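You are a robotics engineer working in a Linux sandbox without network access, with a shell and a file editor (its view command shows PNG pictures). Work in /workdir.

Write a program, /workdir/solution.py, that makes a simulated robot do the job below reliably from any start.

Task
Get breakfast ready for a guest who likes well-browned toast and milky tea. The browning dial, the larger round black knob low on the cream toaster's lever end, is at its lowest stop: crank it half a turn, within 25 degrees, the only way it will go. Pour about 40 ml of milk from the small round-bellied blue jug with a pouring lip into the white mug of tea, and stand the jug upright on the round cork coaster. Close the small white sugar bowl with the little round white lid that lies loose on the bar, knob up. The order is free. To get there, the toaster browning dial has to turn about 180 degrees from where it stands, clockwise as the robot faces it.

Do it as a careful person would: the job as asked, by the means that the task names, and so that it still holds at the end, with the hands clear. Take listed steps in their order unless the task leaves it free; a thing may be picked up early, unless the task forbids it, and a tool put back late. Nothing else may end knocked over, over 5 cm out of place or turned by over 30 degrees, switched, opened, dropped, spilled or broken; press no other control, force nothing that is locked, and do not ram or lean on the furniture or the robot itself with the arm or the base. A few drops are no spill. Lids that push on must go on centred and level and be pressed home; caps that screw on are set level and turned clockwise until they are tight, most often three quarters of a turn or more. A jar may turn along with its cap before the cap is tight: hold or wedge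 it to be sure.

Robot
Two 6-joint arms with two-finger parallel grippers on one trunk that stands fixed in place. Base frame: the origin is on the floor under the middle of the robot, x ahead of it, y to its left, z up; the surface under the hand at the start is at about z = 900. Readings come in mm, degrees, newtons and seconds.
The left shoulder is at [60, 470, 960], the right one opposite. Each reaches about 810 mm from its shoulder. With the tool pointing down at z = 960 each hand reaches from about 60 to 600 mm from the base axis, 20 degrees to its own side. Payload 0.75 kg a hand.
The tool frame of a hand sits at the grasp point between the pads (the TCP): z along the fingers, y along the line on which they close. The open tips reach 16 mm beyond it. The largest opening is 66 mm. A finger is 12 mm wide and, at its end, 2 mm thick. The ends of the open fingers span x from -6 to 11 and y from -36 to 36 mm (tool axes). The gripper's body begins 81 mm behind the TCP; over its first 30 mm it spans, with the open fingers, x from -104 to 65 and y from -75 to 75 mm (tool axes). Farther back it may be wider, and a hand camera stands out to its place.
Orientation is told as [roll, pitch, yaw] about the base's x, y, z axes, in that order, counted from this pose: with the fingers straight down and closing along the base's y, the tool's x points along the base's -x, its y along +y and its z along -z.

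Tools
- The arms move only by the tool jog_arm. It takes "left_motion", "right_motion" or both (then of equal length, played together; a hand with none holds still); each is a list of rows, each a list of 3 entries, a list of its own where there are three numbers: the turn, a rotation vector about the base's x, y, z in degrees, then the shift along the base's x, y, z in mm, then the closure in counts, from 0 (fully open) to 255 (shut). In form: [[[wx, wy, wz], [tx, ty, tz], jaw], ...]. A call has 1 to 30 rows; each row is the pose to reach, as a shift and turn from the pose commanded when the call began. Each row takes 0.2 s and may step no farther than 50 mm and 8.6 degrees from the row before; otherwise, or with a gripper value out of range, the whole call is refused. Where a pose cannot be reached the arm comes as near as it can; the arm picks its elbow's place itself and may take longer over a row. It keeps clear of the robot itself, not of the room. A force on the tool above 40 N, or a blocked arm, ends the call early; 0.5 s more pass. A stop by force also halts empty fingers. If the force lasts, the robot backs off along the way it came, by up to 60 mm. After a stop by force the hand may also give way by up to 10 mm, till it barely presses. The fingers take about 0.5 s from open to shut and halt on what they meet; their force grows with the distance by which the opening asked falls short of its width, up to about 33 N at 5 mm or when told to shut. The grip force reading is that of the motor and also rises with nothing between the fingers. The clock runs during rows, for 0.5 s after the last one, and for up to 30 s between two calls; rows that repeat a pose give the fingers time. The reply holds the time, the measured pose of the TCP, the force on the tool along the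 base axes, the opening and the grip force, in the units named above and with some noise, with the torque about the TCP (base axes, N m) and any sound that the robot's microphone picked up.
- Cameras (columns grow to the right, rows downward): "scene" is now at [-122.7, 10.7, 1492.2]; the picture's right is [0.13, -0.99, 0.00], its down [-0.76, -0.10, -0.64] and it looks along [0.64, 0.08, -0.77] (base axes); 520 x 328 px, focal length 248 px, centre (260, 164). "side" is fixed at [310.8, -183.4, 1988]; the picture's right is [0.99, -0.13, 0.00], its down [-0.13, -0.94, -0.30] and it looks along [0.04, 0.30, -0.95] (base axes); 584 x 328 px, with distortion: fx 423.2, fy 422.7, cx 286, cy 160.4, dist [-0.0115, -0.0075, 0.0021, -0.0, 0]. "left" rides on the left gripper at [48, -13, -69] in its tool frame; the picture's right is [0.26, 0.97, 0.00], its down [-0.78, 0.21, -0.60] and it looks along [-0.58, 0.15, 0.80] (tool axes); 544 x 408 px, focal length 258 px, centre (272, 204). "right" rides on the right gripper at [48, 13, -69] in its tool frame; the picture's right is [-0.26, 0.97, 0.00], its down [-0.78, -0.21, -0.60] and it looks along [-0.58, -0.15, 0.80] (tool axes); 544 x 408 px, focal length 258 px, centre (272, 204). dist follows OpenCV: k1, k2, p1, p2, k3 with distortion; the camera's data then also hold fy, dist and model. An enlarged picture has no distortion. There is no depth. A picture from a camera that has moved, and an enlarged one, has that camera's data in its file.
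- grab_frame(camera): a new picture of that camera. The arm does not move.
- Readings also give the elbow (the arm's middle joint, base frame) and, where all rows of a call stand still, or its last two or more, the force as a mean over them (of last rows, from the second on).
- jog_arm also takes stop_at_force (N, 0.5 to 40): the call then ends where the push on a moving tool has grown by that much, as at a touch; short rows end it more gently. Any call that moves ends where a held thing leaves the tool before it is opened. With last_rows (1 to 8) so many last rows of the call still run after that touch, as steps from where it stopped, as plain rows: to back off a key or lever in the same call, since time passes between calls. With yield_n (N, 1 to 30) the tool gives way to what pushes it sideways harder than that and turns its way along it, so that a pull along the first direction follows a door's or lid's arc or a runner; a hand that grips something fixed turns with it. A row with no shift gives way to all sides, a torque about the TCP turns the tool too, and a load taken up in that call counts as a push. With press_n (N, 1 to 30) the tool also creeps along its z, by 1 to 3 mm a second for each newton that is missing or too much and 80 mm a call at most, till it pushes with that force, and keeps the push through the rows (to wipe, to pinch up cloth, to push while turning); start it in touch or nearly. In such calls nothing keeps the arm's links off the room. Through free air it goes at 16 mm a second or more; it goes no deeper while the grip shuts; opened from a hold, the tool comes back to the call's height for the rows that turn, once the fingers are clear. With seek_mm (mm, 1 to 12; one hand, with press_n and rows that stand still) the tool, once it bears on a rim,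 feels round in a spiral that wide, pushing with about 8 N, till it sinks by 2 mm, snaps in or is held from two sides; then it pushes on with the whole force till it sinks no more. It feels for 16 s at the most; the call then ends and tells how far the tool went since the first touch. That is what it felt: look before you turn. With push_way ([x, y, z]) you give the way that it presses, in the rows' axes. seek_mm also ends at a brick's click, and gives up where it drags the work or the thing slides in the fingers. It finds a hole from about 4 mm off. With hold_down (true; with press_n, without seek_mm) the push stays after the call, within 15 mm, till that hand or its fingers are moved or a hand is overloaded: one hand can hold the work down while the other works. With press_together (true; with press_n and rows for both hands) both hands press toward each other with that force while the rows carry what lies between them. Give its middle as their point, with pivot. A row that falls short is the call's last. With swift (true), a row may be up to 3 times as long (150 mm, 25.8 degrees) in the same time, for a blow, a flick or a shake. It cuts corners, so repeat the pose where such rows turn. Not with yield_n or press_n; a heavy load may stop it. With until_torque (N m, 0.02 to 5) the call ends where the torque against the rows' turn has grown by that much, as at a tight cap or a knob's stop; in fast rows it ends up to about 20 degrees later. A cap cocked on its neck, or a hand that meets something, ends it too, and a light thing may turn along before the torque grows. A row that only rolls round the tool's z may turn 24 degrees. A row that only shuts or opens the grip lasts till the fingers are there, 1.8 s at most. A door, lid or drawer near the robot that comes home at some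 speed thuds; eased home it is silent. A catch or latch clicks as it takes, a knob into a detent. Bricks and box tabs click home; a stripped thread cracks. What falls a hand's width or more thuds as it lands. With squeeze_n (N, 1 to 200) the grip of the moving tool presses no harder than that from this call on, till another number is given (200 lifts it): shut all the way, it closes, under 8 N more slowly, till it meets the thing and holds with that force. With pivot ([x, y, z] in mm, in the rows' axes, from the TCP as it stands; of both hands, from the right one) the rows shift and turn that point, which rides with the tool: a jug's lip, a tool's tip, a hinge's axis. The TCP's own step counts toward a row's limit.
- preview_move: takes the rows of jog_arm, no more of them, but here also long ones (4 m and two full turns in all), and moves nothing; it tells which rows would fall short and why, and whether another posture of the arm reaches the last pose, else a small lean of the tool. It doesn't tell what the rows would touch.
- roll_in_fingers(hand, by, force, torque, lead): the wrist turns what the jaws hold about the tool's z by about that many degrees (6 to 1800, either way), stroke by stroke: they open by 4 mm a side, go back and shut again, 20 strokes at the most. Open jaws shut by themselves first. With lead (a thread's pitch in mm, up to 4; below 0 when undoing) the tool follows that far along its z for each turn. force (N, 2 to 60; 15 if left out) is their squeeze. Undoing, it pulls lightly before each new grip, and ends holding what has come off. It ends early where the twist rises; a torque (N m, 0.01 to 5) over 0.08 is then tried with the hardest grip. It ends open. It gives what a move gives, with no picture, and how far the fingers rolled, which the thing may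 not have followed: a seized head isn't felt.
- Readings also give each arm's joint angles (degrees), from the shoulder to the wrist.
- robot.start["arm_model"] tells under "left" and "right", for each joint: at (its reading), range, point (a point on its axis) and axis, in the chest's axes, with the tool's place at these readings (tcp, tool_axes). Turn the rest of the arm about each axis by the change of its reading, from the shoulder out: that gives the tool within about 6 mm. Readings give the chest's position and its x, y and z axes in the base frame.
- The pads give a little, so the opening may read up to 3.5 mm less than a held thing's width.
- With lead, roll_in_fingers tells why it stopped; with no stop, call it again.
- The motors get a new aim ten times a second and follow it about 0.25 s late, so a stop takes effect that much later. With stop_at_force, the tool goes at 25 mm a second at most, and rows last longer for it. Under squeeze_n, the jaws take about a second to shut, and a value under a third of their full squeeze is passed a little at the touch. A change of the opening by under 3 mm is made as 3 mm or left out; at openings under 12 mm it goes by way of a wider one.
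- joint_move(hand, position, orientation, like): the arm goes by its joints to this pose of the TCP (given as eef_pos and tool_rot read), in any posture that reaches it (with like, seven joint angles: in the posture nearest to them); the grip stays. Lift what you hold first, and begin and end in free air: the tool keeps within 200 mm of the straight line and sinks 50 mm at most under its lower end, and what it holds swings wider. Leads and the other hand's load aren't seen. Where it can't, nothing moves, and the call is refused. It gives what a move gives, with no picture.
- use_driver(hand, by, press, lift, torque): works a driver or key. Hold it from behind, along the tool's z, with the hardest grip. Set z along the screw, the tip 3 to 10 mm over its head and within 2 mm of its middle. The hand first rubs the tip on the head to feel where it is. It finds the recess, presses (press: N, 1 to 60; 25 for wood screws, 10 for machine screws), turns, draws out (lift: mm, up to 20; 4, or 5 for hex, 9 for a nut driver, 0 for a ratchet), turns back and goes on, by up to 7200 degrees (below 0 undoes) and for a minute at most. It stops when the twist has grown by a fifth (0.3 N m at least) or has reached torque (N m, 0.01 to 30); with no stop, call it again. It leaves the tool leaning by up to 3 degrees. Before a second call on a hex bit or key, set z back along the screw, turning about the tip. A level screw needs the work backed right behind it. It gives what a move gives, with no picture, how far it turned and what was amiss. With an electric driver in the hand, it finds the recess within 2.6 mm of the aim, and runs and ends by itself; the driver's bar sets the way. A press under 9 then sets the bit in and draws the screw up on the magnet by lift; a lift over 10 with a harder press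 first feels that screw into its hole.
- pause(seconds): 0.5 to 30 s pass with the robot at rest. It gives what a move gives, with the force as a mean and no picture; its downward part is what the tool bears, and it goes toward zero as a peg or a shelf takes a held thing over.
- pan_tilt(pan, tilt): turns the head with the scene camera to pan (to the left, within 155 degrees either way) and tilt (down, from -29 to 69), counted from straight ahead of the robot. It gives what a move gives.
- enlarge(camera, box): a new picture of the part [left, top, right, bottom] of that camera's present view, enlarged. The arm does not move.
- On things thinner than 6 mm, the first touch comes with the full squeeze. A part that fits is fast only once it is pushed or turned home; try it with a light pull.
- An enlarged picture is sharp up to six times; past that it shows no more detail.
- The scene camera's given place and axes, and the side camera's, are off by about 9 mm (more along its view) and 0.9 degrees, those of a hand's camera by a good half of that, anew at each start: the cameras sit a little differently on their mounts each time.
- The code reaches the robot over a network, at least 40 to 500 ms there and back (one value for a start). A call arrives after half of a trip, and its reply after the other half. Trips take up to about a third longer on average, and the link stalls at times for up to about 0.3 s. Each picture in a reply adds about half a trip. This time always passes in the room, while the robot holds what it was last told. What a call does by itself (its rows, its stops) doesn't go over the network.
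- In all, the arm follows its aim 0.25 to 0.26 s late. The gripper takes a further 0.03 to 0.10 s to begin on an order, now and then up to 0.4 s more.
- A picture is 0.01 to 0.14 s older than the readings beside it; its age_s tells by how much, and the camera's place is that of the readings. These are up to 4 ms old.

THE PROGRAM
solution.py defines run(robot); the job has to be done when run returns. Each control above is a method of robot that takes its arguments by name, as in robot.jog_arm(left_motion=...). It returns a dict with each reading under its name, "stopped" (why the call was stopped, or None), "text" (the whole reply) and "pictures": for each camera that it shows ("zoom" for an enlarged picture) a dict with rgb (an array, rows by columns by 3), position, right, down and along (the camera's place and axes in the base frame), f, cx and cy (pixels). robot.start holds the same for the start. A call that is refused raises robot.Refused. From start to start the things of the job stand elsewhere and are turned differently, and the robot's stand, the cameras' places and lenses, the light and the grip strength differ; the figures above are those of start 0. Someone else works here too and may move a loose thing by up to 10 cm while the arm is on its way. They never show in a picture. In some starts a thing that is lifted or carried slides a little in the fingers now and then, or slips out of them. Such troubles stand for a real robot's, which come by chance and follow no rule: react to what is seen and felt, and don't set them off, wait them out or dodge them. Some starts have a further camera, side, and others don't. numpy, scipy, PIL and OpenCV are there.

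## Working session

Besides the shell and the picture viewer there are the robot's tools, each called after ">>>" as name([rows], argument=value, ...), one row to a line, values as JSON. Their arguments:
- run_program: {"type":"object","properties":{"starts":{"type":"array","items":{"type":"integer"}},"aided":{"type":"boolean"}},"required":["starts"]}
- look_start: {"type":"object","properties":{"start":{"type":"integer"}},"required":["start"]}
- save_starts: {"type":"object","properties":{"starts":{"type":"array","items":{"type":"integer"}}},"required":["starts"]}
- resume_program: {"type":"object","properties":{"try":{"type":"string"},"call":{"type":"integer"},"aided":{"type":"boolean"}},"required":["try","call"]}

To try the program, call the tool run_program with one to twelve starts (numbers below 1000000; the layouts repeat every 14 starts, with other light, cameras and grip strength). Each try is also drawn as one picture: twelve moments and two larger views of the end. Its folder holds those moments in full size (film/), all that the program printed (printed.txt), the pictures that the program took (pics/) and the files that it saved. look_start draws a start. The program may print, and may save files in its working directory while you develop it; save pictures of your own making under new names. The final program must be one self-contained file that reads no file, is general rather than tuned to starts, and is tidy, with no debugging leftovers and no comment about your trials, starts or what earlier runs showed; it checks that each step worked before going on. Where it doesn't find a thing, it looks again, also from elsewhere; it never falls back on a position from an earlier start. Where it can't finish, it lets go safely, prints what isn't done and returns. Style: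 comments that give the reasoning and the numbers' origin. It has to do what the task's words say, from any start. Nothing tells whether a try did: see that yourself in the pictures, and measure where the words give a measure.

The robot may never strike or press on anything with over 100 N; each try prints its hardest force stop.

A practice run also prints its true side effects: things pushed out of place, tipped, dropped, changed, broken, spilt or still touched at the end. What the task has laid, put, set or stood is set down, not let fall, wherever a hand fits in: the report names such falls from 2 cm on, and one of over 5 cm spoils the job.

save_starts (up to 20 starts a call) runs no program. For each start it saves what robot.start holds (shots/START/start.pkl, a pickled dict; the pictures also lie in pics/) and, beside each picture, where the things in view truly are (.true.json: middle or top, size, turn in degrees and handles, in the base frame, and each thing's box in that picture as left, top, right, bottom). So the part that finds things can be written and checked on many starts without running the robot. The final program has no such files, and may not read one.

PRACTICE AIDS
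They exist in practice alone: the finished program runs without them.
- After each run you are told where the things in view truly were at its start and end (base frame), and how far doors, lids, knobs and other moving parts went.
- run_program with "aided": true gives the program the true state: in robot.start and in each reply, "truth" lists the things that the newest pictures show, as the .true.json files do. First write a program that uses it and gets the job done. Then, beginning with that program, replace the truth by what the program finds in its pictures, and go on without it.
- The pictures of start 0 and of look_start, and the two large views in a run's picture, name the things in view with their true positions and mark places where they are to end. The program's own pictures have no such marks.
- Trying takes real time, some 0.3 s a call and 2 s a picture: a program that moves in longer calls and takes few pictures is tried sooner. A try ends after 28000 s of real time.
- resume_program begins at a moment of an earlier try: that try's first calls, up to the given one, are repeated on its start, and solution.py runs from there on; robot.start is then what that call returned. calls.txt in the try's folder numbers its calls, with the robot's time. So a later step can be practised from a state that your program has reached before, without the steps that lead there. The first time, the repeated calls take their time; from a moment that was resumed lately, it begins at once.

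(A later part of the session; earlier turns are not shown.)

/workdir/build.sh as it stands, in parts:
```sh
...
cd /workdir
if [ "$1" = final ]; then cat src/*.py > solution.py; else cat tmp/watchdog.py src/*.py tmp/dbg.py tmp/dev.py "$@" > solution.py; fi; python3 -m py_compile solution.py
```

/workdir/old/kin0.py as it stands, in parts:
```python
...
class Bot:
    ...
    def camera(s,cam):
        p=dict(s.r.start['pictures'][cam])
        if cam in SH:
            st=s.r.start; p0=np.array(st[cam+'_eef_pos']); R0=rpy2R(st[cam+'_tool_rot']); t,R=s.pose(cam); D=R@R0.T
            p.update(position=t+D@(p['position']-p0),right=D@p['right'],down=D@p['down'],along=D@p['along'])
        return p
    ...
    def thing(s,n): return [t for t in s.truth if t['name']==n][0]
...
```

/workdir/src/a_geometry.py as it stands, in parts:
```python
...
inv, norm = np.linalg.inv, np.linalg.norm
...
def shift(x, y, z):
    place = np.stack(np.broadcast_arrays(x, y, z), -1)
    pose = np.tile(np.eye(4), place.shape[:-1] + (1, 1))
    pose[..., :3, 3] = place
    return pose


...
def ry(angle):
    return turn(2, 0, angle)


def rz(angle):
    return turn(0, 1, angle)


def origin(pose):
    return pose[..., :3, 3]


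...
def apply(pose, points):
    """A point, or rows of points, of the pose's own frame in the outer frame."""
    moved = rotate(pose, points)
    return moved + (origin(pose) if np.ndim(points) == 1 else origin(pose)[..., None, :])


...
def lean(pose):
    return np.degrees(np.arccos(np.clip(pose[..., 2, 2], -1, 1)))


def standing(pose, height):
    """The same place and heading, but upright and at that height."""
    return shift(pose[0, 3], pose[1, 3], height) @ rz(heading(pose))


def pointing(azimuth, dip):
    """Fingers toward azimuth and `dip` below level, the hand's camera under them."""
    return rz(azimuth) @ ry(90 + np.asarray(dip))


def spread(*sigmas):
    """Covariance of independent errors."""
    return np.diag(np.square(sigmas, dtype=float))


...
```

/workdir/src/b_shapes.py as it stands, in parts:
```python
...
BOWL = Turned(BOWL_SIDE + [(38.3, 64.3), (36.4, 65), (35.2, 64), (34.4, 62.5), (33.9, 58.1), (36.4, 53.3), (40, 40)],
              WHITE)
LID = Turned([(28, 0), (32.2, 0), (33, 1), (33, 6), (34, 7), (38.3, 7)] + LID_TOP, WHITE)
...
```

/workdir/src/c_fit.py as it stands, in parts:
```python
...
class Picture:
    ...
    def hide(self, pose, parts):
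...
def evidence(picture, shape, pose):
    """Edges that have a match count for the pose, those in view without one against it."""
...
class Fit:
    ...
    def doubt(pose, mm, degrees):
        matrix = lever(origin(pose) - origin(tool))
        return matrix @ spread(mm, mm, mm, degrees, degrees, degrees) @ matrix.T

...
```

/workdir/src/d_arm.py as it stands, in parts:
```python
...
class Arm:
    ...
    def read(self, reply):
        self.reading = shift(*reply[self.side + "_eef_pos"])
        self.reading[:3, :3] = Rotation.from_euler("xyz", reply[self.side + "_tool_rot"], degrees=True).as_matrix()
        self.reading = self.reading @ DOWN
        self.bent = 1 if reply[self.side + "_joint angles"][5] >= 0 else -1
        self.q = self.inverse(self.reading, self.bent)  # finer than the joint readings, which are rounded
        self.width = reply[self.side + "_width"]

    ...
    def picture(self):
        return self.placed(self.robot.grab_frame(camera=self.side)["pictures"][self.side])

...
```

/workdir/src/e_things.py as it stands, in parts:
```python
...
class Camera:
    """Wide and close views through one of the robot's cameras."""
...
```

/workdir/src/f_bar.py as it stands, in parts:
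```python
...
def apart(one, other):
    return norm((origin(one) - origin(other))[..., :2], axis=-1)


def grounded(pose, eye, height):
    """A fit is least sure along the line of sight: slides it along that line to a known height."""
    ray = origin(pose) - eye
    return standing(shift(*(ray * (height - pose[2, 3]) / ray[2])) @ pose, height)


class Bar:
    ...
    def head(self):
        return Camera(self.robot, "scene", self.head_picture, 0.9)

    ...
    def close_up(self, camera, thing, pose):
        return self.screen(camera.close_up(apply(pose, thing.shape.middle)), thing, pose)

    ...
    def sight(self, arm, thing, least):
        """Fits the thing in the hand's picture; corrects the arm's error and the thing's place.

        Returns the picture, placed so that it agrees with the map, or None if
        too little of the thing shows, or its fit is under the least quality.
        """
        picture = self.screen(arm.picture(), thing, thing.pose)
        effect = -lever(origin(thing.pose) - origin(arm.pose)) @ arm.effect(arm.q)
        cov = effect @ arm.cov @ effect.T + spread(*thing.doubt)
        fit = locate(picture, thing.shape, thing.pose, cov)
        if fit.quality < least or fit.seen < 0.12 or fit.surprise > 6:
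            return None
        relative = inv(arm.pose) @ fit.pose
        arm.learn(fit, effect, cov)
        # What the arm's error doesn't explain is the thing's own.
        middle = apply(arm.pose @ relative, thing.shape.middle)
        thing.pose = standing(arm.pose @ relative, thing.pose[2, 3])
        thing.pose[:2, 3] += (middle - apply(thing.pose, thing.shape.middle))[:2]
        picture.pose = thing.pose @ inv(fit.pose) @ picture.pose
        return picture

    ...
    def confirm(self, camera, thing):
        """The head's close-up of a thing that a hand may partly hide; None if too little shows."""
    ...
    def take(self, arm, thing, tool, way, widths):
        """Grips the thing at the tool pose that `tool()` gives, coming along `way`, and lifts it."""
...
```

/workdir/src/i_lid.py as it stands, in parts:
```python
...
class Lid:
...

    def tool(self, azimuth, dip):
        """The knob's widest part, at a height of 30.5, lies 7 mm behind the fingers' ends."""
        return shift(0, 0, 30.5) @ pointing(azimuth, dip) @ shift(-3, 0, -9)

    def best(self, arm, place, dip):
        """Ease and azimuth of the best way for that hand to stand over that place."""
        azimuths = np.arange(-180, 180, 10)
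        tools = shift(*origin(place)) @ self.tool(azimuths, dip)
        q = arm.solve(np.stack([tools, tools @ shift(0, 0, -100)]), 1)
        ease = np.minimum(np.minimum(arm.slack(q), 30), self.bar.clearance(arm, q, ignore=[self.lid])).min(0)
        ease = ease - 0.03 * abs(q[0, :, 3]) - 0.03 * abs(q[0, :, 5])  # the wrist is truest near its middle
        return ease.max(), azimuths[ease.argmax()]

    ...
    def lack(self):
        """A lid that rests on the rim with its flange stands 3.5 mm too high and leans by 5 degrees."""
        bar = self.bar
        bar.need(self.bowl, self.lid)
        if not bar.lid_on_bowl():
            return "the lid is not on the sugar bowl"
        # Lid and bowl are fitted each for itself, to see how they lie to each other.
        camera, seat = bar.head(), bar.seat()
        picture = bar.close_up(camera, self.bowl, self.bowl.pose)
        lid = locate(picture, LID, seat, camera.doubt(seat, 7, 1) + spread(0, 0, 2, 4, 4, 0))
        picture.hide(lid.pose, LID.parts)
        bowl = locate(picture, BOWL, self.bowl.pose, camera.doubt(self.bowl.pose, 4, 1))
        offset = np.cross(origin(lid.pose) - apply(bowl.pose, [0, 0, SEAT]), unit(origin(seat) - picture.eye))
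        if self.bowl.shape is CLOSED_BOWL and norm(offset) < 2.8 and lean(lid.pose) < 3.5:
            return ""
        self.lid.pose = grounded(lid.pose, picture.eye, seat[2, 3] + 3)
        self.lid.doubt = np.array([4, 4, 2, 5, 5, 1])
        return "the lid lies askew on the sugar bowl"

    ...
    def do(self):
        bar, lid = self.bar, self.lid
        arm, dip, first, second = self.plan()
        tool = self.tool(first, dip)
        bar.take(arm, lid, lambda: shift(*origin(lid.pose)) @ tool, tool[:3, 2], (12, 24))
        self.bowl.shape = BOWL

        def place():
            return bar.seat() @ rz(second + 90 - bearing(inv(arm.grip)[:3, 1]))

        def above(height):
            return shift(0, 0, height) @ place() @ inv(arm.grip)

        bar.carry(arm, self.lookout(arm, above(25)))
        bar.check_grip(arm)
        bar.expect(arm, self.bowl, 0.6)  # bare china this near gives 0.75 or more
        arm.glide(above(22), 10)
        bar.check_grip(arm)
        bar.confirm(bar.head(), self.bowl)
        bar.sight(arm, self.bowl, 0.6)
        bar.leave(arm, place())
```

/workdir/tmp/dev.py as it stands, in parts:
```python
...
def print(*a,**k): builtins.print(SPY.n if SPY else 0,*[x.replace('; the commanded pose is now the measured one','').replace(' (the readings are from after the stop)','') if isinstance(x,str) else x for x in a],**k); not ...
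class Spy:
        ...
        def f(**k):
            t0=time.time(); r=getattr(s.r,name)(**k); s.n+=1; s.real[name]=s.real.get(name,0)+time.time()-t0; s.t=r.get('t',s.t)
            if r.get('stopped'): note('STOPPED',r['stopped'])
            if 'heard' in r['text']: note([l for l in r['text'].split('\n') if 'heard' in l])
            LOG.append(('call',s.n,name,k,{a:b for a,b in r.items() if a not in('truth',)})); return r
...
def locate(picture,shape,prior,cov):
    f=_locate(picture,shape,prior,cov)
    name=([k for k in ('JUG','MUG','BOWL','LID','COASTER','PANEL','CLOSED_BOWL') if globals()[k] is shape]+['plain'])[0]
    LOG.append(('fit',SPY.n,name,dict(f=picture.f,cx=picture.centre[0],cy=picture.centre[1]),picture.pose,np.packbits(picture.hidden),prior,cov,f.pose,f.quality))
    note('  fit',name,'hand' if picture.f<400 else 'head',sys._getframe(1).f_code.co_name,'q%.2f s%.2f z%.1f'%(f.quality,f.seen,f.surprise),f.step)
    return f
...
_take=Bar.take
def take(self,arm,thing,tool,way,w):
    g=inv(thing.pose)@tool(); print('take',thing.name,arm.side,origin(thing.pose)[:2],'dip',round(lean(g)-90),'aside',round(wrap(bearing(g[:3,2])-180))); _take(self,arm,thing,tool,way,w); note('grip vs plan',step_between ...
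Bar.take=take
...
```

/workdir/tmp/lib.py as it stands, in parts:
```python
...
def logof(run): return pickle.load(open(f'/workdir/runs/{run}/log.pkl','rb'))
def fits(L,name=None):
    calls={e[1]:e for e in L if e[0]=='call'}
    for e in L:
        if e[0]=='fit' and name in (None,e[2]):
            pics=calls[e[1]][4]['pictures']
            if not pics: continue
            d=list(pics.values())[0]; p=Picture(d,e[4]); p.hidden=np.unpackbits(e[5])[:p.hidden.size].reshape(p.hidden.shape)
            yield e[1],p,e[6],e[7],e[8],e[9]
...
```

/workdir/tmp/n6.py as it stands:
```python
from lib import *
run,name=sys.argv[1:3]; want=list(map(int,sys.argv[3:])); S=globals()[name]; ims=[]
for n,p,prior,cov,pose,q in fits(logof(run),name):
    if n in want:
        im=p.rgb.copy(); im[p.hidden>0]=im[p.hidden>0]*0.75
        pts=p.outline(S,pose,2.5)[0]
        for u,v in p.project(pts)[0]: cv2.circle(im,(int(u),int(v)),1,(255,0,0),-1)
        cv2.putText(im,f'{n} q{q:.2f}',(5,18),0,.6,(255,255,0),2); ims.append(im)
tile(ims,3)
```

>>> run_program(starts=[39,29])

```text
start 39: the program ran to its end; ended at 814 s after 825 calls; force stops 0; side effects: none; picture: runs/021_start39/film.png
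truly, at the start (base frame, mm): sugar bowl lid middle [460.0, -377.0, 918.0], turned -180.0 degrees; sugar bowl middle [349.0, -187.0, 932.0], turned -171.0 degrees; toaster browning dial middle [582.0, 200.0, 938.0], turned to 0.0 degrees (shut 0.0, open 250.0); milk jug middle [447.0, 49.0, 950.0], turned -60.0 degrees; mug middle [617.0, -101.0, 947.0], turned -129.0 degrees; coaster middle [437.0, 248.0, 903.0], turned 74.0 degrees; slice of bread middle [439.0, -580.0, 913.0]; side plate middle [440.0, -580.0, 910.0], turned -90.0 degrees; toaster cancel button middle [585.0, 260.0, 938.0], slid to -0.0 (shut 0.0, open 2.0); tealight middle [610.0, -660.0, 908.0], turned -90.0 degrees; teaspoon middle [665.0, -390.0, 907.0], turned -82.0 degrees
truly, at the end (base frame, mm): sugar bowl lid middle [354.0, -190.0, 982.0], turned -150.0 degrees; sugar bowl middle [350.0, -187.0, 932.0], turned -170.0 degrees; toaster browning dial middle [582.0, 200.0, 938.0], turned to 0.0 degrees (shut 0.0, open 250.0); milk jug middle [447.0, 49.0, 950.0], turned -60.0 degrees; mug middle [617.0, -101.0, 947.0], turned -129.0 degrees; coaster middle [437.0, 248.0, 903.0], turned 74.0 degrees; slice of bread middle [439.0, -580.0, 913.0]; side plate middle [440.0, -580.0, 910.0], turned -90.0 degrees
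truly, parts that move: toaster browning dial turns from 0 (shut) to 250 (open) degrees: 0 at the start, 0 to 0 on the way, 0 at the end; toaster cancel button slides from 0 (shut) to 2 (open) mm: -0 at the start, -0 to -0 on the way, -0 at the end; kettle switch turns from 0 (shut) to 14 (open) degrees: 0 at the start, 0 to 0 on the way, 0 at the end
e sugar bowl [ 3.2 -1.9  3. ]
397 take lid right [ 336.4 -190.5] dip 60 aside -130
401 Trouble with the lid: the lid is not where it was.
418 take lid right [ 328.7 -188.2] dip 60 aside -130
422 Trouble with the lid: the lid is not where it was.
439 take lid right [ 336.  -190.6] dip 60 aside -130
443 Trouble with the lid: the lid is not where it was.
460 take lid right [ 336.4 -190.6] dip 60 aside -130
464 Trouble with the lid: the lid is not where it was.
481 take lid right [ 336.4 -190.5] dip 60 aside -130
485 Trouble with the lid: the lid is not where it was.
502 take lid right [ 336.3 -190.5] dip 60 aside -130
506 Trouble with the lid: the lid is not where it was.
523   -> ('the lid lies askew on the sugar bowl', True)
525 take lid right [ 328.6 -188.1] dip 60 aside -130
529 trouble the lid is not where it was
546 (8, 15) open the lid lies askew on the sugar bowl [ 2.9 -2.4  3. ]
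548 take lid right [ 336.4 -190.5] dip 60 aside -130
552 Trouble with the lid: the lid is not where it was.
569 take lid right [ 328.5 -188. ] dip 60 aside -130
573 Trouble with the lid: the lid is not where it was.
590 take lid right [ 336.4 -190.5] dip 60 aside -130
594 Trouble with the lid: the lid is not where it was.
611 take lid right [ 336.4 -190.6] dip 60 aside -130
615 Trouble with the lid: the lid is not where it was.
632 take lid right [ 328.7 -188.3] dip 60 aside -130
636 Trouble with the lid: the lid is not where it was.
653 take lid right [ 336.  -190.9] dip 60 aside -130
657 Trouble with the lid: the lid is not where it was.
674   -> ('the lid lies askew on the sugar bowl', True)
676 take lid right [ 328.7 -188.2] dip 60 aside -130
680 trouble the lid is not where it was
697 (-4, 3) open the lid lies askew on the sugar bowl [ 3. -2.  3.]
699 take lid right [ 336.1 -190.6] dip 60 aside -130
703 Trouble with the lid: the lid is not where it was.
720 take lid right [ 328.7 -188.2] dip 60 aside -130
724 Trouble with the lid: the lid is not where it was.
741 take lid right [ 336.2 -190.5] dip 60 aside -130
745 Trouble with the lid: the lid is not where it was.
762 take lid right [ 336.3 -190.5] dip 60 aside -130
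766 Trouble with the lid: the lid is not where it was.
783 take lid right [ 328.7 -188.2] dip 60 aside -130
787 Trouble with the lid: the lid is not where it was.
804 take lid right [ 328.6 -188.1] dip 60 aside -130
808 Trouble with the lid: the lid is not where it was.
825   -> ('the lid lies askew on the sugar bowl', True)
825 robot t 803 real 795 cpu 140

start 29: the program ran to its end; ended at 476 s after 477 calls; force stops 0; side effects: none; picture: runs/021_start29/film.png
truly, at the start (base frame, mm): sugar bowl lid middle [563.0, -334.0, 918.0], turned 166.0 degrees; sugar bowl middle [457.0, -187.0, 932.0], turned -51.0 degrees; toaster browning dial middle [632.0, 250.0, 938.0], turned to 0.0 degrees (shut 0.0, open 250.0); milk jug middle [460.0, 144.0, 950.0], turned -121.0 degrees; mug middle [604.0, -106.0, 947.0], turned -10.0 degrees; coaster middle [464.0, 358.0, 903.0], turned -145.0 degrees; slice of bread middle [489.0, -530.0, 913.0]; side plate middle [490.0, -530.0, 910.0], turned -90.0 degrees
truly, at the end (base frame, mm): sugar bowl lid middle [461.0, -186.0, 976.0], turned -165.0 degrees; sugar bowl middle [460.0, -186.0, 932.0], turned -50.0 degrees; toaster browning dial middle [632.0, 250.0, 938.0], turned to 0.0 degrees (shut 0.0, open 250.0); milk jug middle [460.0, 144.0, 950.0], turned -121.0 degrees; mug middle [604.0, -106.0, 947.0], turned -10.0 degrees; coaster middle [464.0, 358.0, 903.0], turned -145.0 degrees; slice of bread middle [489.0, -530.0, 913.0]; side plate middle [490.0, -530.0, 910.0], turned -90.0 degrees
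truly, parts that move: toaster browning dial turns from 0 (shut) to 250 (open) degrees: 0 at the start, 0 to 0 on the way, 0 at the end; kettle switch turns from 0 (shut) to 14 (open) degrees: 0 at the start, 0 to 0 on the way, 0 at the end
16 take lid right [ 563.7 -352.9] dip 70 aside -170
63 (7, 0) open the lid lies askew on the sugar bowl [1.6 0.7 3. ]
65 take lid right [ 458.6 -202.9] dip 70 aside -150
108   -> ('', True)
110 take lid right [ 457.4 -203.5] dip 70 aside -150
160 (0, -12) open the lid lies askew on the sugar bowl [ 0.8 -1.   3. ]
162 take lid right [ 459.1 -204.5] dip 70 aside -150
203   -> ('', True)
205 take lid right [ 458.1 -203.5] dip 70 aside -150
247 (-14, 4) closed the lid lies askew on the sugar bowl [-6.5  3.9  3. ]
249 take lid right [ 451.3 -199.4] dip 70 aside -150
289   -> ('', True)
291 take lid right [ 459.2 -203.1] dip 70 aside -150
339 (8, 15) open the lid lies askew on the sugar bowl [11.6 14.2  3. ]
341 take lid right [ 471.7 -189. ] dip 70 aside -150
385   -> ('', True)
387 take lid right [ 460.  -203.1] dip 70 aside -150
432 (-4, 3) open the lid lies askew on the sugar bowl [0.2 2.9 3. ]
434 take lid right [ 460.6 -200.1] dip 70 aside -150
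477   -> ('', True)
477 robot t 471 real 473 cpu 65
```

```bash
cd /workdir && head -24 runs/021_start39/printed.txt | cut -c1-150; grep -n "LID" runs/021_start39/detail.txt | awk -F: '{print $2}' | awk '$1>=225 && $1<=425' | cut -c1-130 | head -40
```

```text
18 take lid right [ 436.5 -374. ] dip 70 aside -170
25 trouble the lid is not where it was
40 (7, 0) open the lid is not on the sugar bowl [  70.4 -143.5  -58. ]
40 take lid right [ 403.  -332.1] dip 70 aside -160
86 take lid right [ 340.9 -191.1] dip 60 aside -130
93 Trouble with the lid: the lid is not where it was.
111 take lid right [ 340.9 -191.1] dip 60 aside -130
115 Trouble with the lid: the lid is not where it was.
132 take lid right [ 340.9 -191.1] dip 60 aside -130
179 take lid right [ 328.6 -188.1] dip 60 aside -130
183 Trouble with the lid: the lid is not where it was.
200 take lid right [ 328.7 -188.1] dip 60 aside -130
204 Trouble with the lid: the lid is not where it was.
221   -> ('the lid lies askew on the sugar bowl', True)
223 take lid right [ 336.1 -190.9] dip 60 aside -130
227 trouble the lid is not where it was
244 (0, -12) open the lid lies askew on the sugar bowl [-4.5  0.5  3. ]
246 take lid right [ 336.2 -190.9] dip 60 aside -130
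250 Trouble with the lid: the lid is not where it was.
267 take lid right [ 336.2 -191. ] dip 60 aside -130
271 Trouble with the lid: the lid is not where it was.
288 take lid right [ 328.6 -188.1] dip 60 aside -130
292 Trouble with the lid: the lid is not where it was.
309 take lid right [ 328.6 -188.1] dip 60 aside -130
227   fit LID hand sight q0.36 s0.83 z0.6 [-2.  -1.5 -0.6 -1.9 -1.   0.2]
239   fit LID head identify q0.00 s0.00 z0.0 [0. 0. 0. 0. 0. 0.]
240   fit LID head identify q0.00 s0.00 z0.0 [0. 0. 0. 0. 0. 0.]
241   fit LID head identify q0.13 s1.00 z0.2 [-0.2 -1.8  0.2 -0.   0.   0. ]
244   fit LID head lack q0.47 s1.00 z0.7 [ 1.2 -2.  -4.1 -1.5  1.4 -0. ]
246   fit LID head lack q0.48 s1.00 z0.9 [ 3.2 -2.4  2.8  0.3  1.   0. ]
250   fit LID hand sight q0.35 s0.83 z0.6 [-1.7 -1.3 -0.6 -1.5 -1.7  0.2]
262   fit LID head identify q0.00 s0.00 z0.0 [0. 0. 0. 0. 0. 0.]
263   fit LID head identify q0.00 s0.00 z0.0 [0. 0. 0. 0. 0. 0.]
264   fit LID head identify q0.13 s1.00 z0.2 [ 0.2 -1.6  0.   0.   0.   0. ]
267   fit LID head lack q0.49 s1.00 z0.9 [ 2.2 -2.1  4.   0.3  1.   0. ]
271   fit LID hand sight q0.35 s0.83 z0.7 [-2.  -0.9 -1.5 -1.  -1.2  0.3]
283   fit LID head identify q0.00 s0.00 z0.0 [0. 0. 0. 0. 0. 0.]
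284   fit LID head identify q0.00 s0.00 z0.0 [0. 0. 0. 0. 0. 0.]
285   fit LID head identify q0.13 s1.00 z0.4 [ 0.6 -2.7  0.1 -0.   0.   0. ]
288   fit LID head lack q0.47 s1.00 z0.7 [ 1.2 -2.  -4.1 -1.5  1.5 -0. ]
292   fit LID hand sight q0.40 s0.84 z1.1 [ 4.5 -3.4  0.3  1.3  0.9 -0.4]
304   fit LID head identify q0.00 s0.00 z0.0 [0. 0. 0. 0. 0. 0.]
305   fit LID head identify q0.00 s0.00 z0.0 [0. 0. 0. 0. 0. 0.]
306   fit LID head identify q0.13 s1.00 z0.2 [-0.1 -1.8  0.1 -0.   0.   0. ]
309   fit LID head lack q0.46 s1.00 z0.7 [ 1.1 -2.  -4.  -1.5  1.5 -0. ]
313   fit LID hand sight q0.37 s0.84 z1.0 [ 3.7 -3.5 -0.   1.2  1.1 -0.3]
325   fit LID head identify q0.00 s0.00 z0.0 [0. 0. 0. 0. 0. 0.]
326   fit LID head identify q0.00 s0.00 z0.0 [0. 0. 0. 0. 0. 0.]
327   fit LID head identify q0.13 s1.00 z0.2 [ 0.  -1.7  0.1  0.   0.   0. ]
330   fit LID head lack q0.49 s1.00 z0.7 [ 2.2 -2.3 -5.3 -1.4  1.4 -0. ]
334   fit LID hand sight q0.35 s0.85 z0.9 [ 3.1 -2.9 -0.   1.3  2.1 -0.3]
346   fit LID head identify q0.00 s0.00 z0.0 [0. 0. 0. 0. 0. 0.]
347   fit LID head identify q0.00 s0.00 z0.0 [0. 0. 0. 0. 0. 0.]
348   fit LID head identify q0.13 s1.00 z0.2 [ 0.  -1.7  0.1 -0.   0.  -0. ]
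351   fit LID head lack q0.48 s1.00 z0.7 [ 1.1 -2.  -3.9 -1.5  1.5 -0. ]
355   fit LID hand sight q0.39 s0.88 z1.0 [ 3.9 -2.6 -0.   1.2  1.8 -0.3]
367   fit LID head identify q0.00 s0.00 z0.0 [0. 0. 0. 0. 0. 0.]
368   fit LID head identify q0.00 s0.00 z0.0 [0. 0. 0. 0. 0. 0.]
369   fit LID head identify q0.13 s1.00 z0.2 [ 0.2 -1.6  0.   0.   0.   0. ]
372   fit LID head lack q0.46 s1.00 z0.7 [ 1.3 -2.1 -4.3 -1.5  1.6 -0. ]
374   fit LID head lack q0.48 s1.00 z0.8 [ 3.9 -2.4  1.9  0.8  0.7  0. ]
378   fit LID hand sight q0.36 s0.83 z0.6 [-1.7 -1.1 -0.7 -0.7 -2.   0.2]
390   fit LID head identify q0.00 s0.00 z0.0 [0. 0. 0. 0. 0. 0.]
391   fit LID head identify q0.00 s0.00 z0.0 [0. 0. 0. 0. 0. 0.]
```

```bash
cd /workdir/tmp && awk '$1>=18 && $1<=26' ../runs/021_start39/detail.txt | cut -c1-140;  awk '$1>=86 && $1<=94' ../runs/021_start39/detail.txt | grep fit | cut -c1-140; awk '$1>=132 && $1<=180' ../runs/021_start39/detail.txt | grep -v "head identify" | cut -c1-140; python3 n6.py 021_start39 LID 22 25 86 90 93 179 183 227 246
```

```text
18   fit COASTER head identify q0.84 s1.00 z2.1 [ 17.5   8.9 -21.2  -0.5   0.9  -0. ]
18 update ('mug', True, array([604. , -93.9, 900. ])) ('jug', True, array([423.3,  56.8, 900. ])) ('sugar bowl', True, array([ 332.6, -188.8
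18 begin ('mug', True, array([604. , -93.9, 900. ])) ('jug', True, array([423.3,  56.8, 900. ])) ('sugar bowl', True, array([ 332.6, -188.8,
18 plan right [70, 10, 50]
18 >> take lid right [ 436.5 -374. ] dip 70 aside -170
21 travel right [-0.2  0.2 -2.3 -0.2  0.2 -0.1] clear 105.0
22   fit LID hand sight q0.62 s1.00 z1.7 [ 30.8 -20.    0.5  -2.6  -1.6   0.2]
24 settle [-0.  -0.4 -2.4] [-0.1  0.2  0.1]
25   fit LID hand sight q0.09 s1.00 z1.8 [ 6.9 -5.4  1.   0.5  0.5 -0.2]
25 >> trouble the lid is not where it was
86   fit LID head lack q0.70 s1.00 z2.6 [11.4 -4.2 -1.3 -2.1 -8.7 -0. ]
86   fit BOWL head lack q0.85 s0.56 z0.9 [ 6.  -2.6 -8.1  0.3  0.5 -0. ]
90   fit LID hand sight q0.47 s0.79 z1.7 [-2.6 -0.5 -2.  -4.2 -6.6  0.6]
93   fit LID hand sight q0.43 s0.90 z1.4 [ 1.   3.5 -0.6 -2.7 -5.2 -0. ]
132   fit LID head lack q0.70 s1.00 z2.6 [11.4 -4.2 -1.4 -2.1 -8.7 -0. ]
132   fit BOWL head lack q0.84 s0.55 z0.9 [ 6.  -2.6 -8.1  0.2  0.5  0. ]
132 plan right [60, 50, 50]
132 >> take lid right [ 340.9 -191.1] dip 60 aside -130
135 travel right [-0.6  1.4 -1.4  0.   0.1  0.1] clear 103.0
136   fit LID hand sight q0.58 s0.82 z1.9 [-1.3  0.1 -1.2 -4.7 -8.1  0.4]
137 settle [-0.1 -0.8 -0.3] [-0.5 -0.4  0.4]
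138   fit LID hand sight q0.47 s0.90 z1.5 [ 0.5  2.8  0.3 -2.9 -6.6  0.1]
140 settle [ 0.3  1.2 -1.8] [ 0.3 -0.2 -0.1]
141   fit LID hand sight q0.67 s0.82 z2.1 [-1.3  0.3  1.1 -4.8 -9.3  0.4]
143 settle [-0.8  0.2 -0.3] [ 0.2 -0.1  0.2]
144 set_jaw 255 19.2
145   fit LID hand in_fingers q0.40 s0.66 z0.5 [ 1.2 -0.6  0.4 -0.8 -1.  -0. ]
147   fit LID hand in_fingers q0.90 s0.58 z0.2 [-0.1 -0.  -0.  -0.3 -0.  -0.1]
147 grip vs plan [-0.3 -5.  -0.6  8.2 -2.7 -5.1]
149 travel right [ 0.  -0.1  0.1  0.1  0.1  0. ] clear 18.0
150   fit LID hand in_fingers q0.89 s0.58 z0.1 [-0.  -0.1  0.  -0.   0.2  0. ]
151   fit BOWL hand sight q0.72 s0.47 z1.3 [-4.6  1.3  0.6 -0.4  0.   0.1]
153   fit LID hand in_fingers q0.92 s0.57 z0.0 [-0.1  0.  -0.   0.   0.   0. ]
155   fit BOWL head confirm q0.83 s0.70 z1.2 [ 9.1 -3.9 -8.9  0.3  0.6 -0. ]
156   fit BOWL hand sight q0.73 s0.08 z0.7 [-2.   2.  -0.1  0.   0.1 -0.1]
157 settle [ 0.5 -0.2 -0.7] [ 0.   0.2 -0.1]
159 touch_down [ 1.7  1.9  3.4  1.  -1.2  0.3]
160 set_jaw 100 39.7
162 set_jaw 0 65.9
165 travel right [-0.6 -1.2  0.3 -0.1  0.3 -0.2] clear 298.0
177 update ('mug', True, array([604.3, -94. , 900. ])) ('jug', True, array([423.3,  56.8, 900. ])) ('sugar bowl', True, array([ 333.2, -188.
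179   fit LID head lack q0.47 s1.00 z0.7 [ 1.3 -2.  -4.2 -1.4  1.5 -0. ]
179   fit BOWL head lack q0.81 s0.40 z0.7 [ 6.7 -2.9 -8.9  0.   0.2  0. ]
179 plan right [60, 50, 50]
179 >> take lid right [ 328.6 -188.1] dip 60 aside -130
```

View /workdir/tmp/m.png

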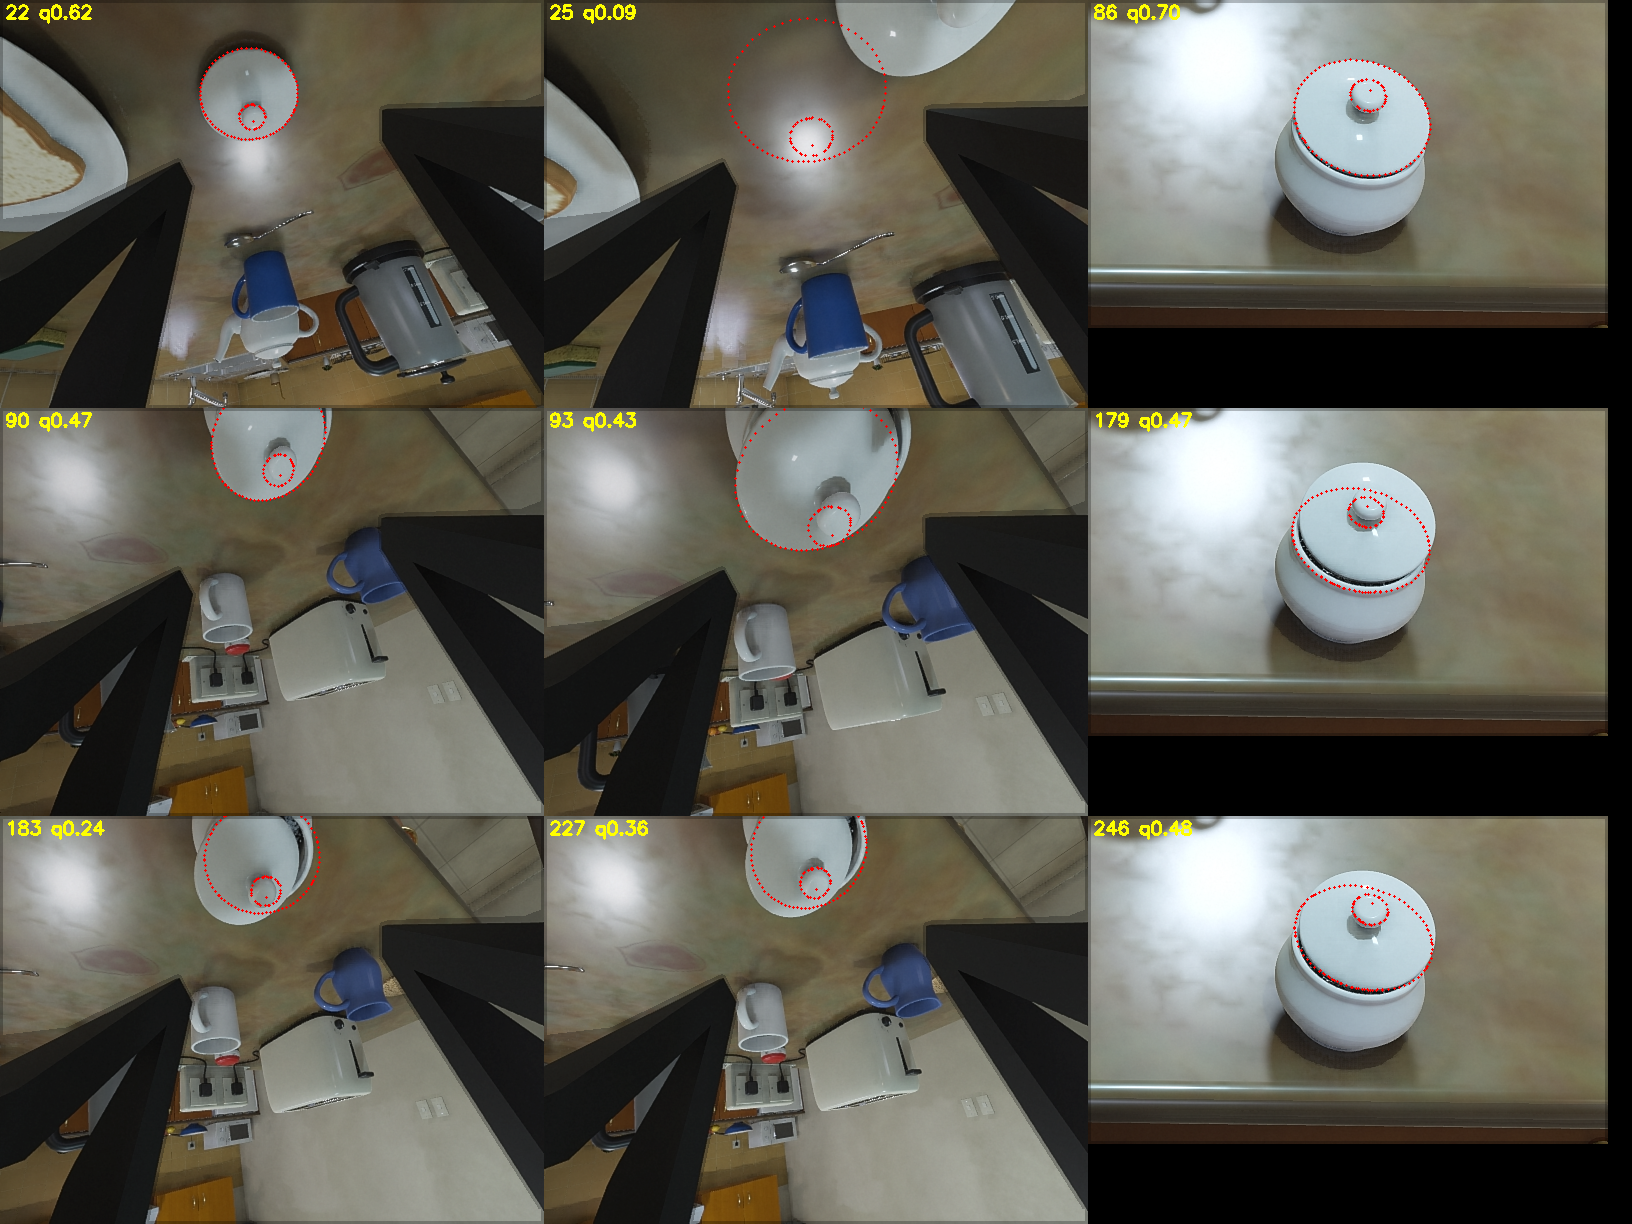

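```bash
cd /workdir/tmp && awk '$1>=58 && $1<=72' ../runs/021_start39/detail.txt | grep -v "head identify" | cut -c1-140; python3 n6.py 021_start39 BOWL 59 60 61 62 63 64 65 151 155 156
```

```text
59   fit LID hand in_fingers q0.92 s0.59 z0.1 [ 0.   0.1 -0.1  0.1  0.1  0. ]
61   fit BOWL head confirm q0.77 s0.74 z1.0 [ 6.9 -4.4 -8.8  0.3  0.6 -0. ]
62   fit BOWL hand sight q0.00 s0.06 z0.2 [-0.9  0.5 -0.1  0.   0.   0.1]
64 settle [ 0.1  0.5 -2. ] [ 0.1  0.2 -0. ]
66 touch_down [ 1.8  2.5  4.6  1.2 -1.5  0.5]
67 set_jaw 100 40.5
69 set_jaw 0 65.6
72 travel right [-0.1 -1.3 -0.4 -0.1  0.4 -0.3] clear 297.0
```

View /workdir/tmp/m.png

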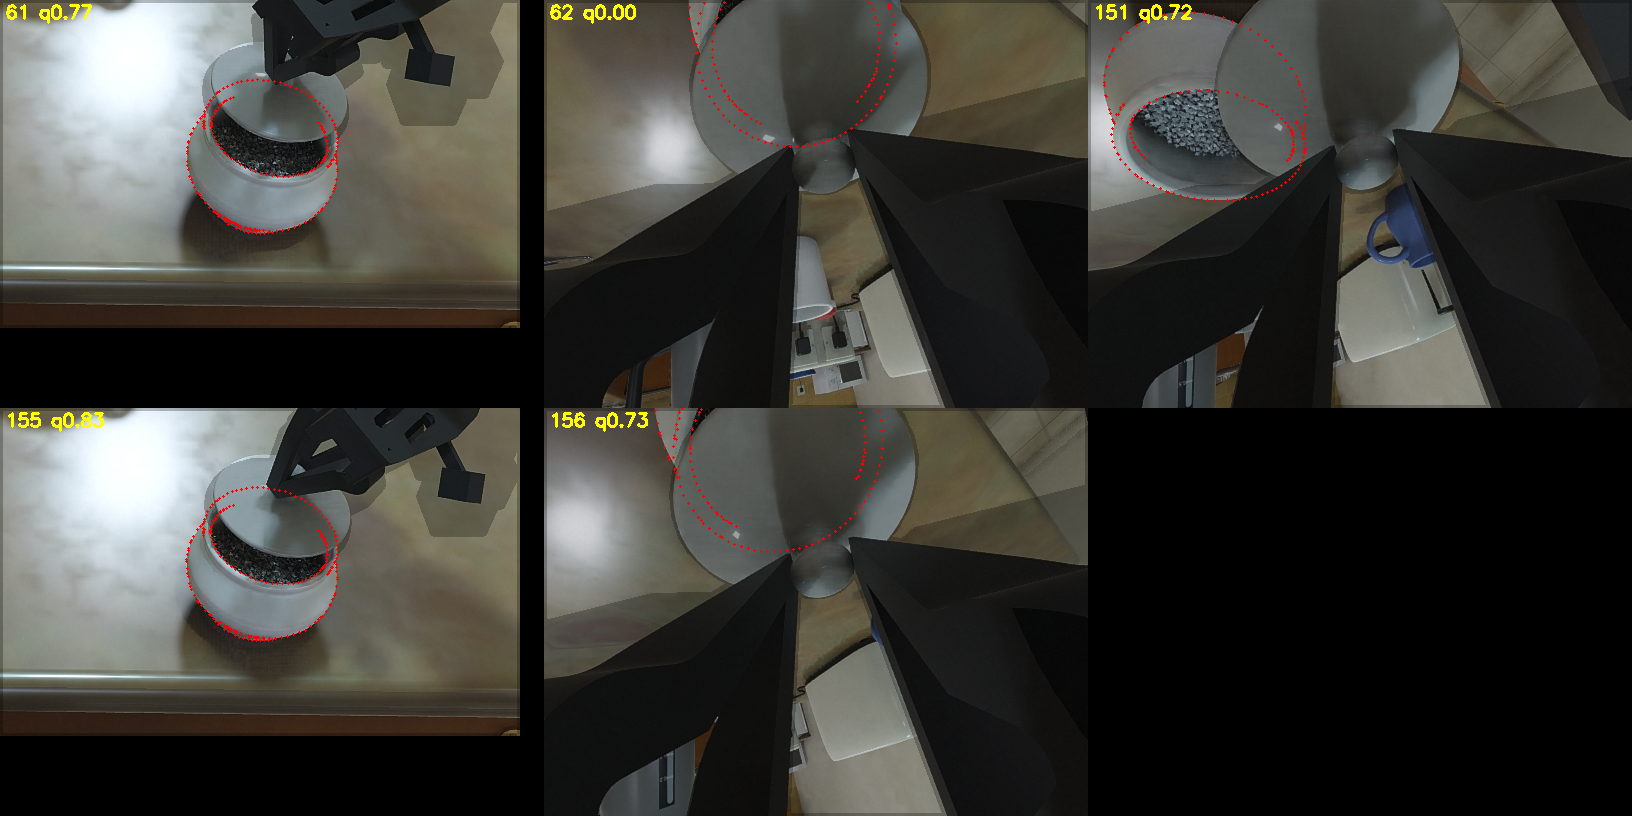

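```bash
cd /workdir && python3 - <<'E'
def sub(f,a,b):
    s=open(f).read(); assert s.count(a)==1,(f,a,s.count(a)); open(f,'w').write(s.replace(a,b))
sub('src/f_bar.py','fit.seen < 0.12 or','fit.seen < 0.05 or')
sub('src/f_bar.py','''        # What the arm's error doesn't explain is the thing's own.
        middle = apply(arm.pose @ relative, thing.shape.middle)
        thing.pose = standing(arm.pose @ relative, thing.pose[2, 3])
        thing.pose[:2, 3] += (middle - apply(thing.pose, thing.shape.middle))[:2]
''','''        # What the arm's error doesn't explain is the thing's own; but what stands flat stays so.
        seen = arm.pose @ relative
        thing.pose = seen if lean(thing.pose) > 1 else standing(seen, thing.pose[2, 3])
        thing.pose[:2, 3] += (apply(seen, thing.shape.middle) - apply(thing.pose, thing.shape.middle))[:2]
''')
sub('src/i_lid.py','''    def tool(self, azimuth, dip):
        """The knob's widest part, at a height of 30.5, lies 7 mm behind the fingers' ends."""
        return shift(0, 0, 30.5) @ pointing(azimuth, dip) @ shift(-3, 0, -9)
''','''    def tool(self, lid, azimuth, dip):
        """The knob's widest part, at a height of 30.5, lies 7 mm behind the fingers' ends."""
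        return shift(*apply(lid, [0, 0, 30.5])) @ pointing(azimuth, dip) @ shift(-3, 0, -9)
''')
sub('src/i_lid.py','tools = shift(*origin(place)) @ self.tool(azimuths, dip)','tools = self.tool(place, azimuths, dip)')
sub('src/i_lid.py','''        tool = self.tool(first, dip)
        bar.take(arm, lid, lambda: shift(*origin(lid.pose)) @ tool, tool[:3, 2], (12, 24))
''','''        bar.take(arm, lid, lambda: self.tool(lid.pose, first, dip), pointing(first, dip)[:3, 2], (12, 24))
''')
sub('src/i_lid.py','''        picture = bar.close_up(camera, self.bowl, self.bowl.pose)
        lid = locate(picture, LID, seat, camera.doubt(seat, 7, 1) + spread(0, 0, 2, 4, 4, 0))
        picture.hide(lid.pose, LID.parts)
        bowl = locate(picture, BOWL, self.bowl.pose, camera.doubt(self.bowl.pose, 4, 1))
''','''        picture = bar.close_up(camera, self.bowl, self.bowl.pose)
        cov = camera.doubt(seat, 7, 1) + spread(0, 0, 2, 3, 3, 0)
        starts = [seat] + [seat @ rz(way) @ ry(12) for way in range(0, 360, 45)]  # a brim in the mouth leans by 12
        lid = max((locate(picture, LID, start, cov) for start in starts), key=lambda f: evidence(picture, LID, f.pose))
        picture.hide(lid.pose, LID.parts)
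        bowl = locate(picture, BOWL, self.bowl.pose, camera.doubt(self.bowl.pose, 4, 1))
''')
sub('src/i_lid.py','''        self.lid.pose = grounded(lid.pose, picture.eye, seat[2, 3] + 3)
        self.lid.doubt = np.array([4, 4, 2, 5, 5, 1])
''','''        self.lid.pose, self.lid.doubt = lid.pose, np.array([4, 4, 2, 4, 4, 1])
        self.lid.pose[:3, 3] = origin(grounded(lid.pose, picture.eye, seat[2, 3] + 4))
''')
sub('src/i_lid.py','''        bar.confirm(bar.head(), self.bowl)
''','''        seen = self.bowl.pose
        bar.confirm(bar.head(), self.bowl)
        if apart(seen, self.bowl.pose) < 8:  # it stands still, and the hand's look was the finer one
            self.bowl.pose = seen
''')
sub('tmp/dev.py','''_take(self,arm,thing,tool,way,w); note''','''_take(self,arm,thing,tool,way,w); note''')
E
cat > tmp/p6.py <<'E'
from lib import *
ims=[]
for run in sys.argv[1:]:
    L=logof(run); lines=open(f'../runs/{run}/detail.txt').read().split('\n')
    ns=[int(l.split()[0]) for l in lines if 'LID head lack' in l]
    last=None
    for n,p,prior,cov,pose,q in fits(L,'LID'):
        if n in ns and (last is None or norm(origin(pose)-last)>1.5) and n<260+1000*('21_start39' not in run):
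            last=origin(pose); ns.remove(n)
            p.hidden[3:-3,3:-3]=0; p.gradients={}
            class C: whole=p; lean=0.9
            seat=prior; cov=Camera.doubt(C,seat,7,1)+spread(0,0,2,3,3,0); t0=time.time()
            F=[locate(p,LID,s,cov) for s in [seat]+[seat@rz(w)@ry(12) for w in range(0,360,45)]]
            E=[evidence(p,LID,f.pose) for f in F]; f=F[np.argmax(E)]
            print(run,n,'first q%.2f lean %.1f e%.0f'%(F[0].quality,lean(F[0].pose),E[0]),'best q%.2f lean %.1f e%.0f'%(f.quality,lean(f.pose),max(E)),(origin(grounded(f.pose,p.eye,seat[2,3]))-origin(seat))[:2],'%.1fs'%(time.time()-t0))
E
cd tmp; python3 p6.py 021_start39 021_start29 018_start{15,21,22,26,29,31,44,48,5} 017_start{17,18,24,27,9}
```

```text
021_start39 86 first q0.53 lean 1.4 e26 best q0.86 lean 11.2 e56 [10.46 -4.06] 0.8s
021_start39 179 first q0.49 lean 0.9 e21 best q0.72 lean 14.6 e45 [13.25 -7.92] 0.8s
021_start39 223 first q0.50 lean 0.9 e21 best q0.71 lean 14.6 e44 [13.24 -7.9 ] 0.8s
021_start39 244 first q0.48 lean 0.9 e20 best q0.71 lean 14.6 e44 [13.23 -7.89] 0.8s
021_start39 246 first q0.50 lean 1.0 e20 best q0.72 lean 14.7 e45 [13.24 -7.92] 0.8s
021_start29 63 first q0.52 lean 0.4 e28 best q0.77 lean 14.2 e59 [14.3   0.74] 0.8s
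021_start29 108 first q0.71 lean 1.0 e64 best q0.71 lean 1.0 e64 [0.55 0.37] 0.8s
021_start29 160 first q0.50 lean 0.7 e27 best q0.85 lean 15.9 e68 [  8.17 -10.84] 0.8s
021_start29 203 first q0.69 lean 1.0 e65 best q0.69 lean 1.0 e65 [0.23 0.46] 0.9s
021_start29 247 first q0.71 lean 2.6 e63 best q0.71 lean 2.6 e63 [-3.32  2.95] 0.8s
021_start29 289 first q0.69 lean 1.0 e63 best q0.69 lean 1.0 e63 [0.74 0.77] 0.9s
021_start29 339 first q0.81 lean 0.7 e68 best q0.81 lean 0.7 e68 [14.88 13.2 ] 0.8s
021_start29 385 first q0.68 lean 1.7 e52 best q0.68 lean 1.7 e52 [-1.26  1.23] 0.9s
021_start29 432 first q0.63 lean 2.0 e54 best q0.83 lean 8.6 e69 [1.78 3.46] 0.9s
021_start29 477 first q0.71 lean 1.0 e65 best q0.71 lean 1.0 e65 [0.57 0.43] 0.9s
018_start15 351 first q0.67 lean 1.3 e61 best q0.67 lean 1.3 e61 [-0.22  1.1 ] 1.0s
018_start21 532 first q0.54 lean 0.9 e34 best q0.54 lean 0.9 e34 [1.3  0.98] 0.9s
018_start22 330 first q0.79 lean 1.9 e70 best q0.79 lean 1.9 e70 [0.95 0.01] 0.9s
018_start26 350 first q0.73 lean 1.0 e60 best q0.73 lean 1.0 e60 [ 2.45 -0.75] 0.9s
018_start29 496 first q0.71 lean 1.7 e54 best q0.71 lean 1.7 e54 [-0.85  1.1 ] 0.9s
018_start29 500 first q0.71 lean 1.0 e62 best q0.71 lean 1.0 e62 [0.97 0.96] 0.9s
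018_start31 290 first q0.73 lean 1.3 e51 best q0.73 lean 1.3 e51 [0.51 0.7 ] 0.9s
018_start44 382 first q0.58 lean 0.5 e42 best q0.58 lean 0.5 e42 [1.39 0.06] 0.9s
018_start48 243 first q0.63 lean 0.8 e46 best q0.63 lean 0.8 e46 [0.47 0.21] 0.9s
018_start5 247 first q0.69 lean 0.8 e54 best q0.69 lean 0.8 e54 [-1.92  0.31] 0.9s
018_start5 251 first q0.64 lean 1.6 e58 best q0.64 lean 1.6 e58 [-0.15  0.42] 0.8s
017_start17 312 first q0.82 lean 0.2 e61 best q0.82 lean 0.2 e61 [1.02 0.71] 0.9s
017_start18 336 first q0.82 lean 1.6 e64 best q0.80 lean 2.5 e66 [1.74 0.46] 0.8s
017_start24 296 first q0.77 lean 1.0 e49 best q0.77 lean 1.0 e49 [0.03 0.17] 0.9s
017_start27 264 first q0.74 lean 1.1 e60 best q0.74 lean 1.1 e60 [0.31 0.3 ] 0.9s
017_start9 296 first q0.69 lean 0.5 e52 best q0.69 lean 0.5 e52 [-0.54  1.17] 0.9s
```

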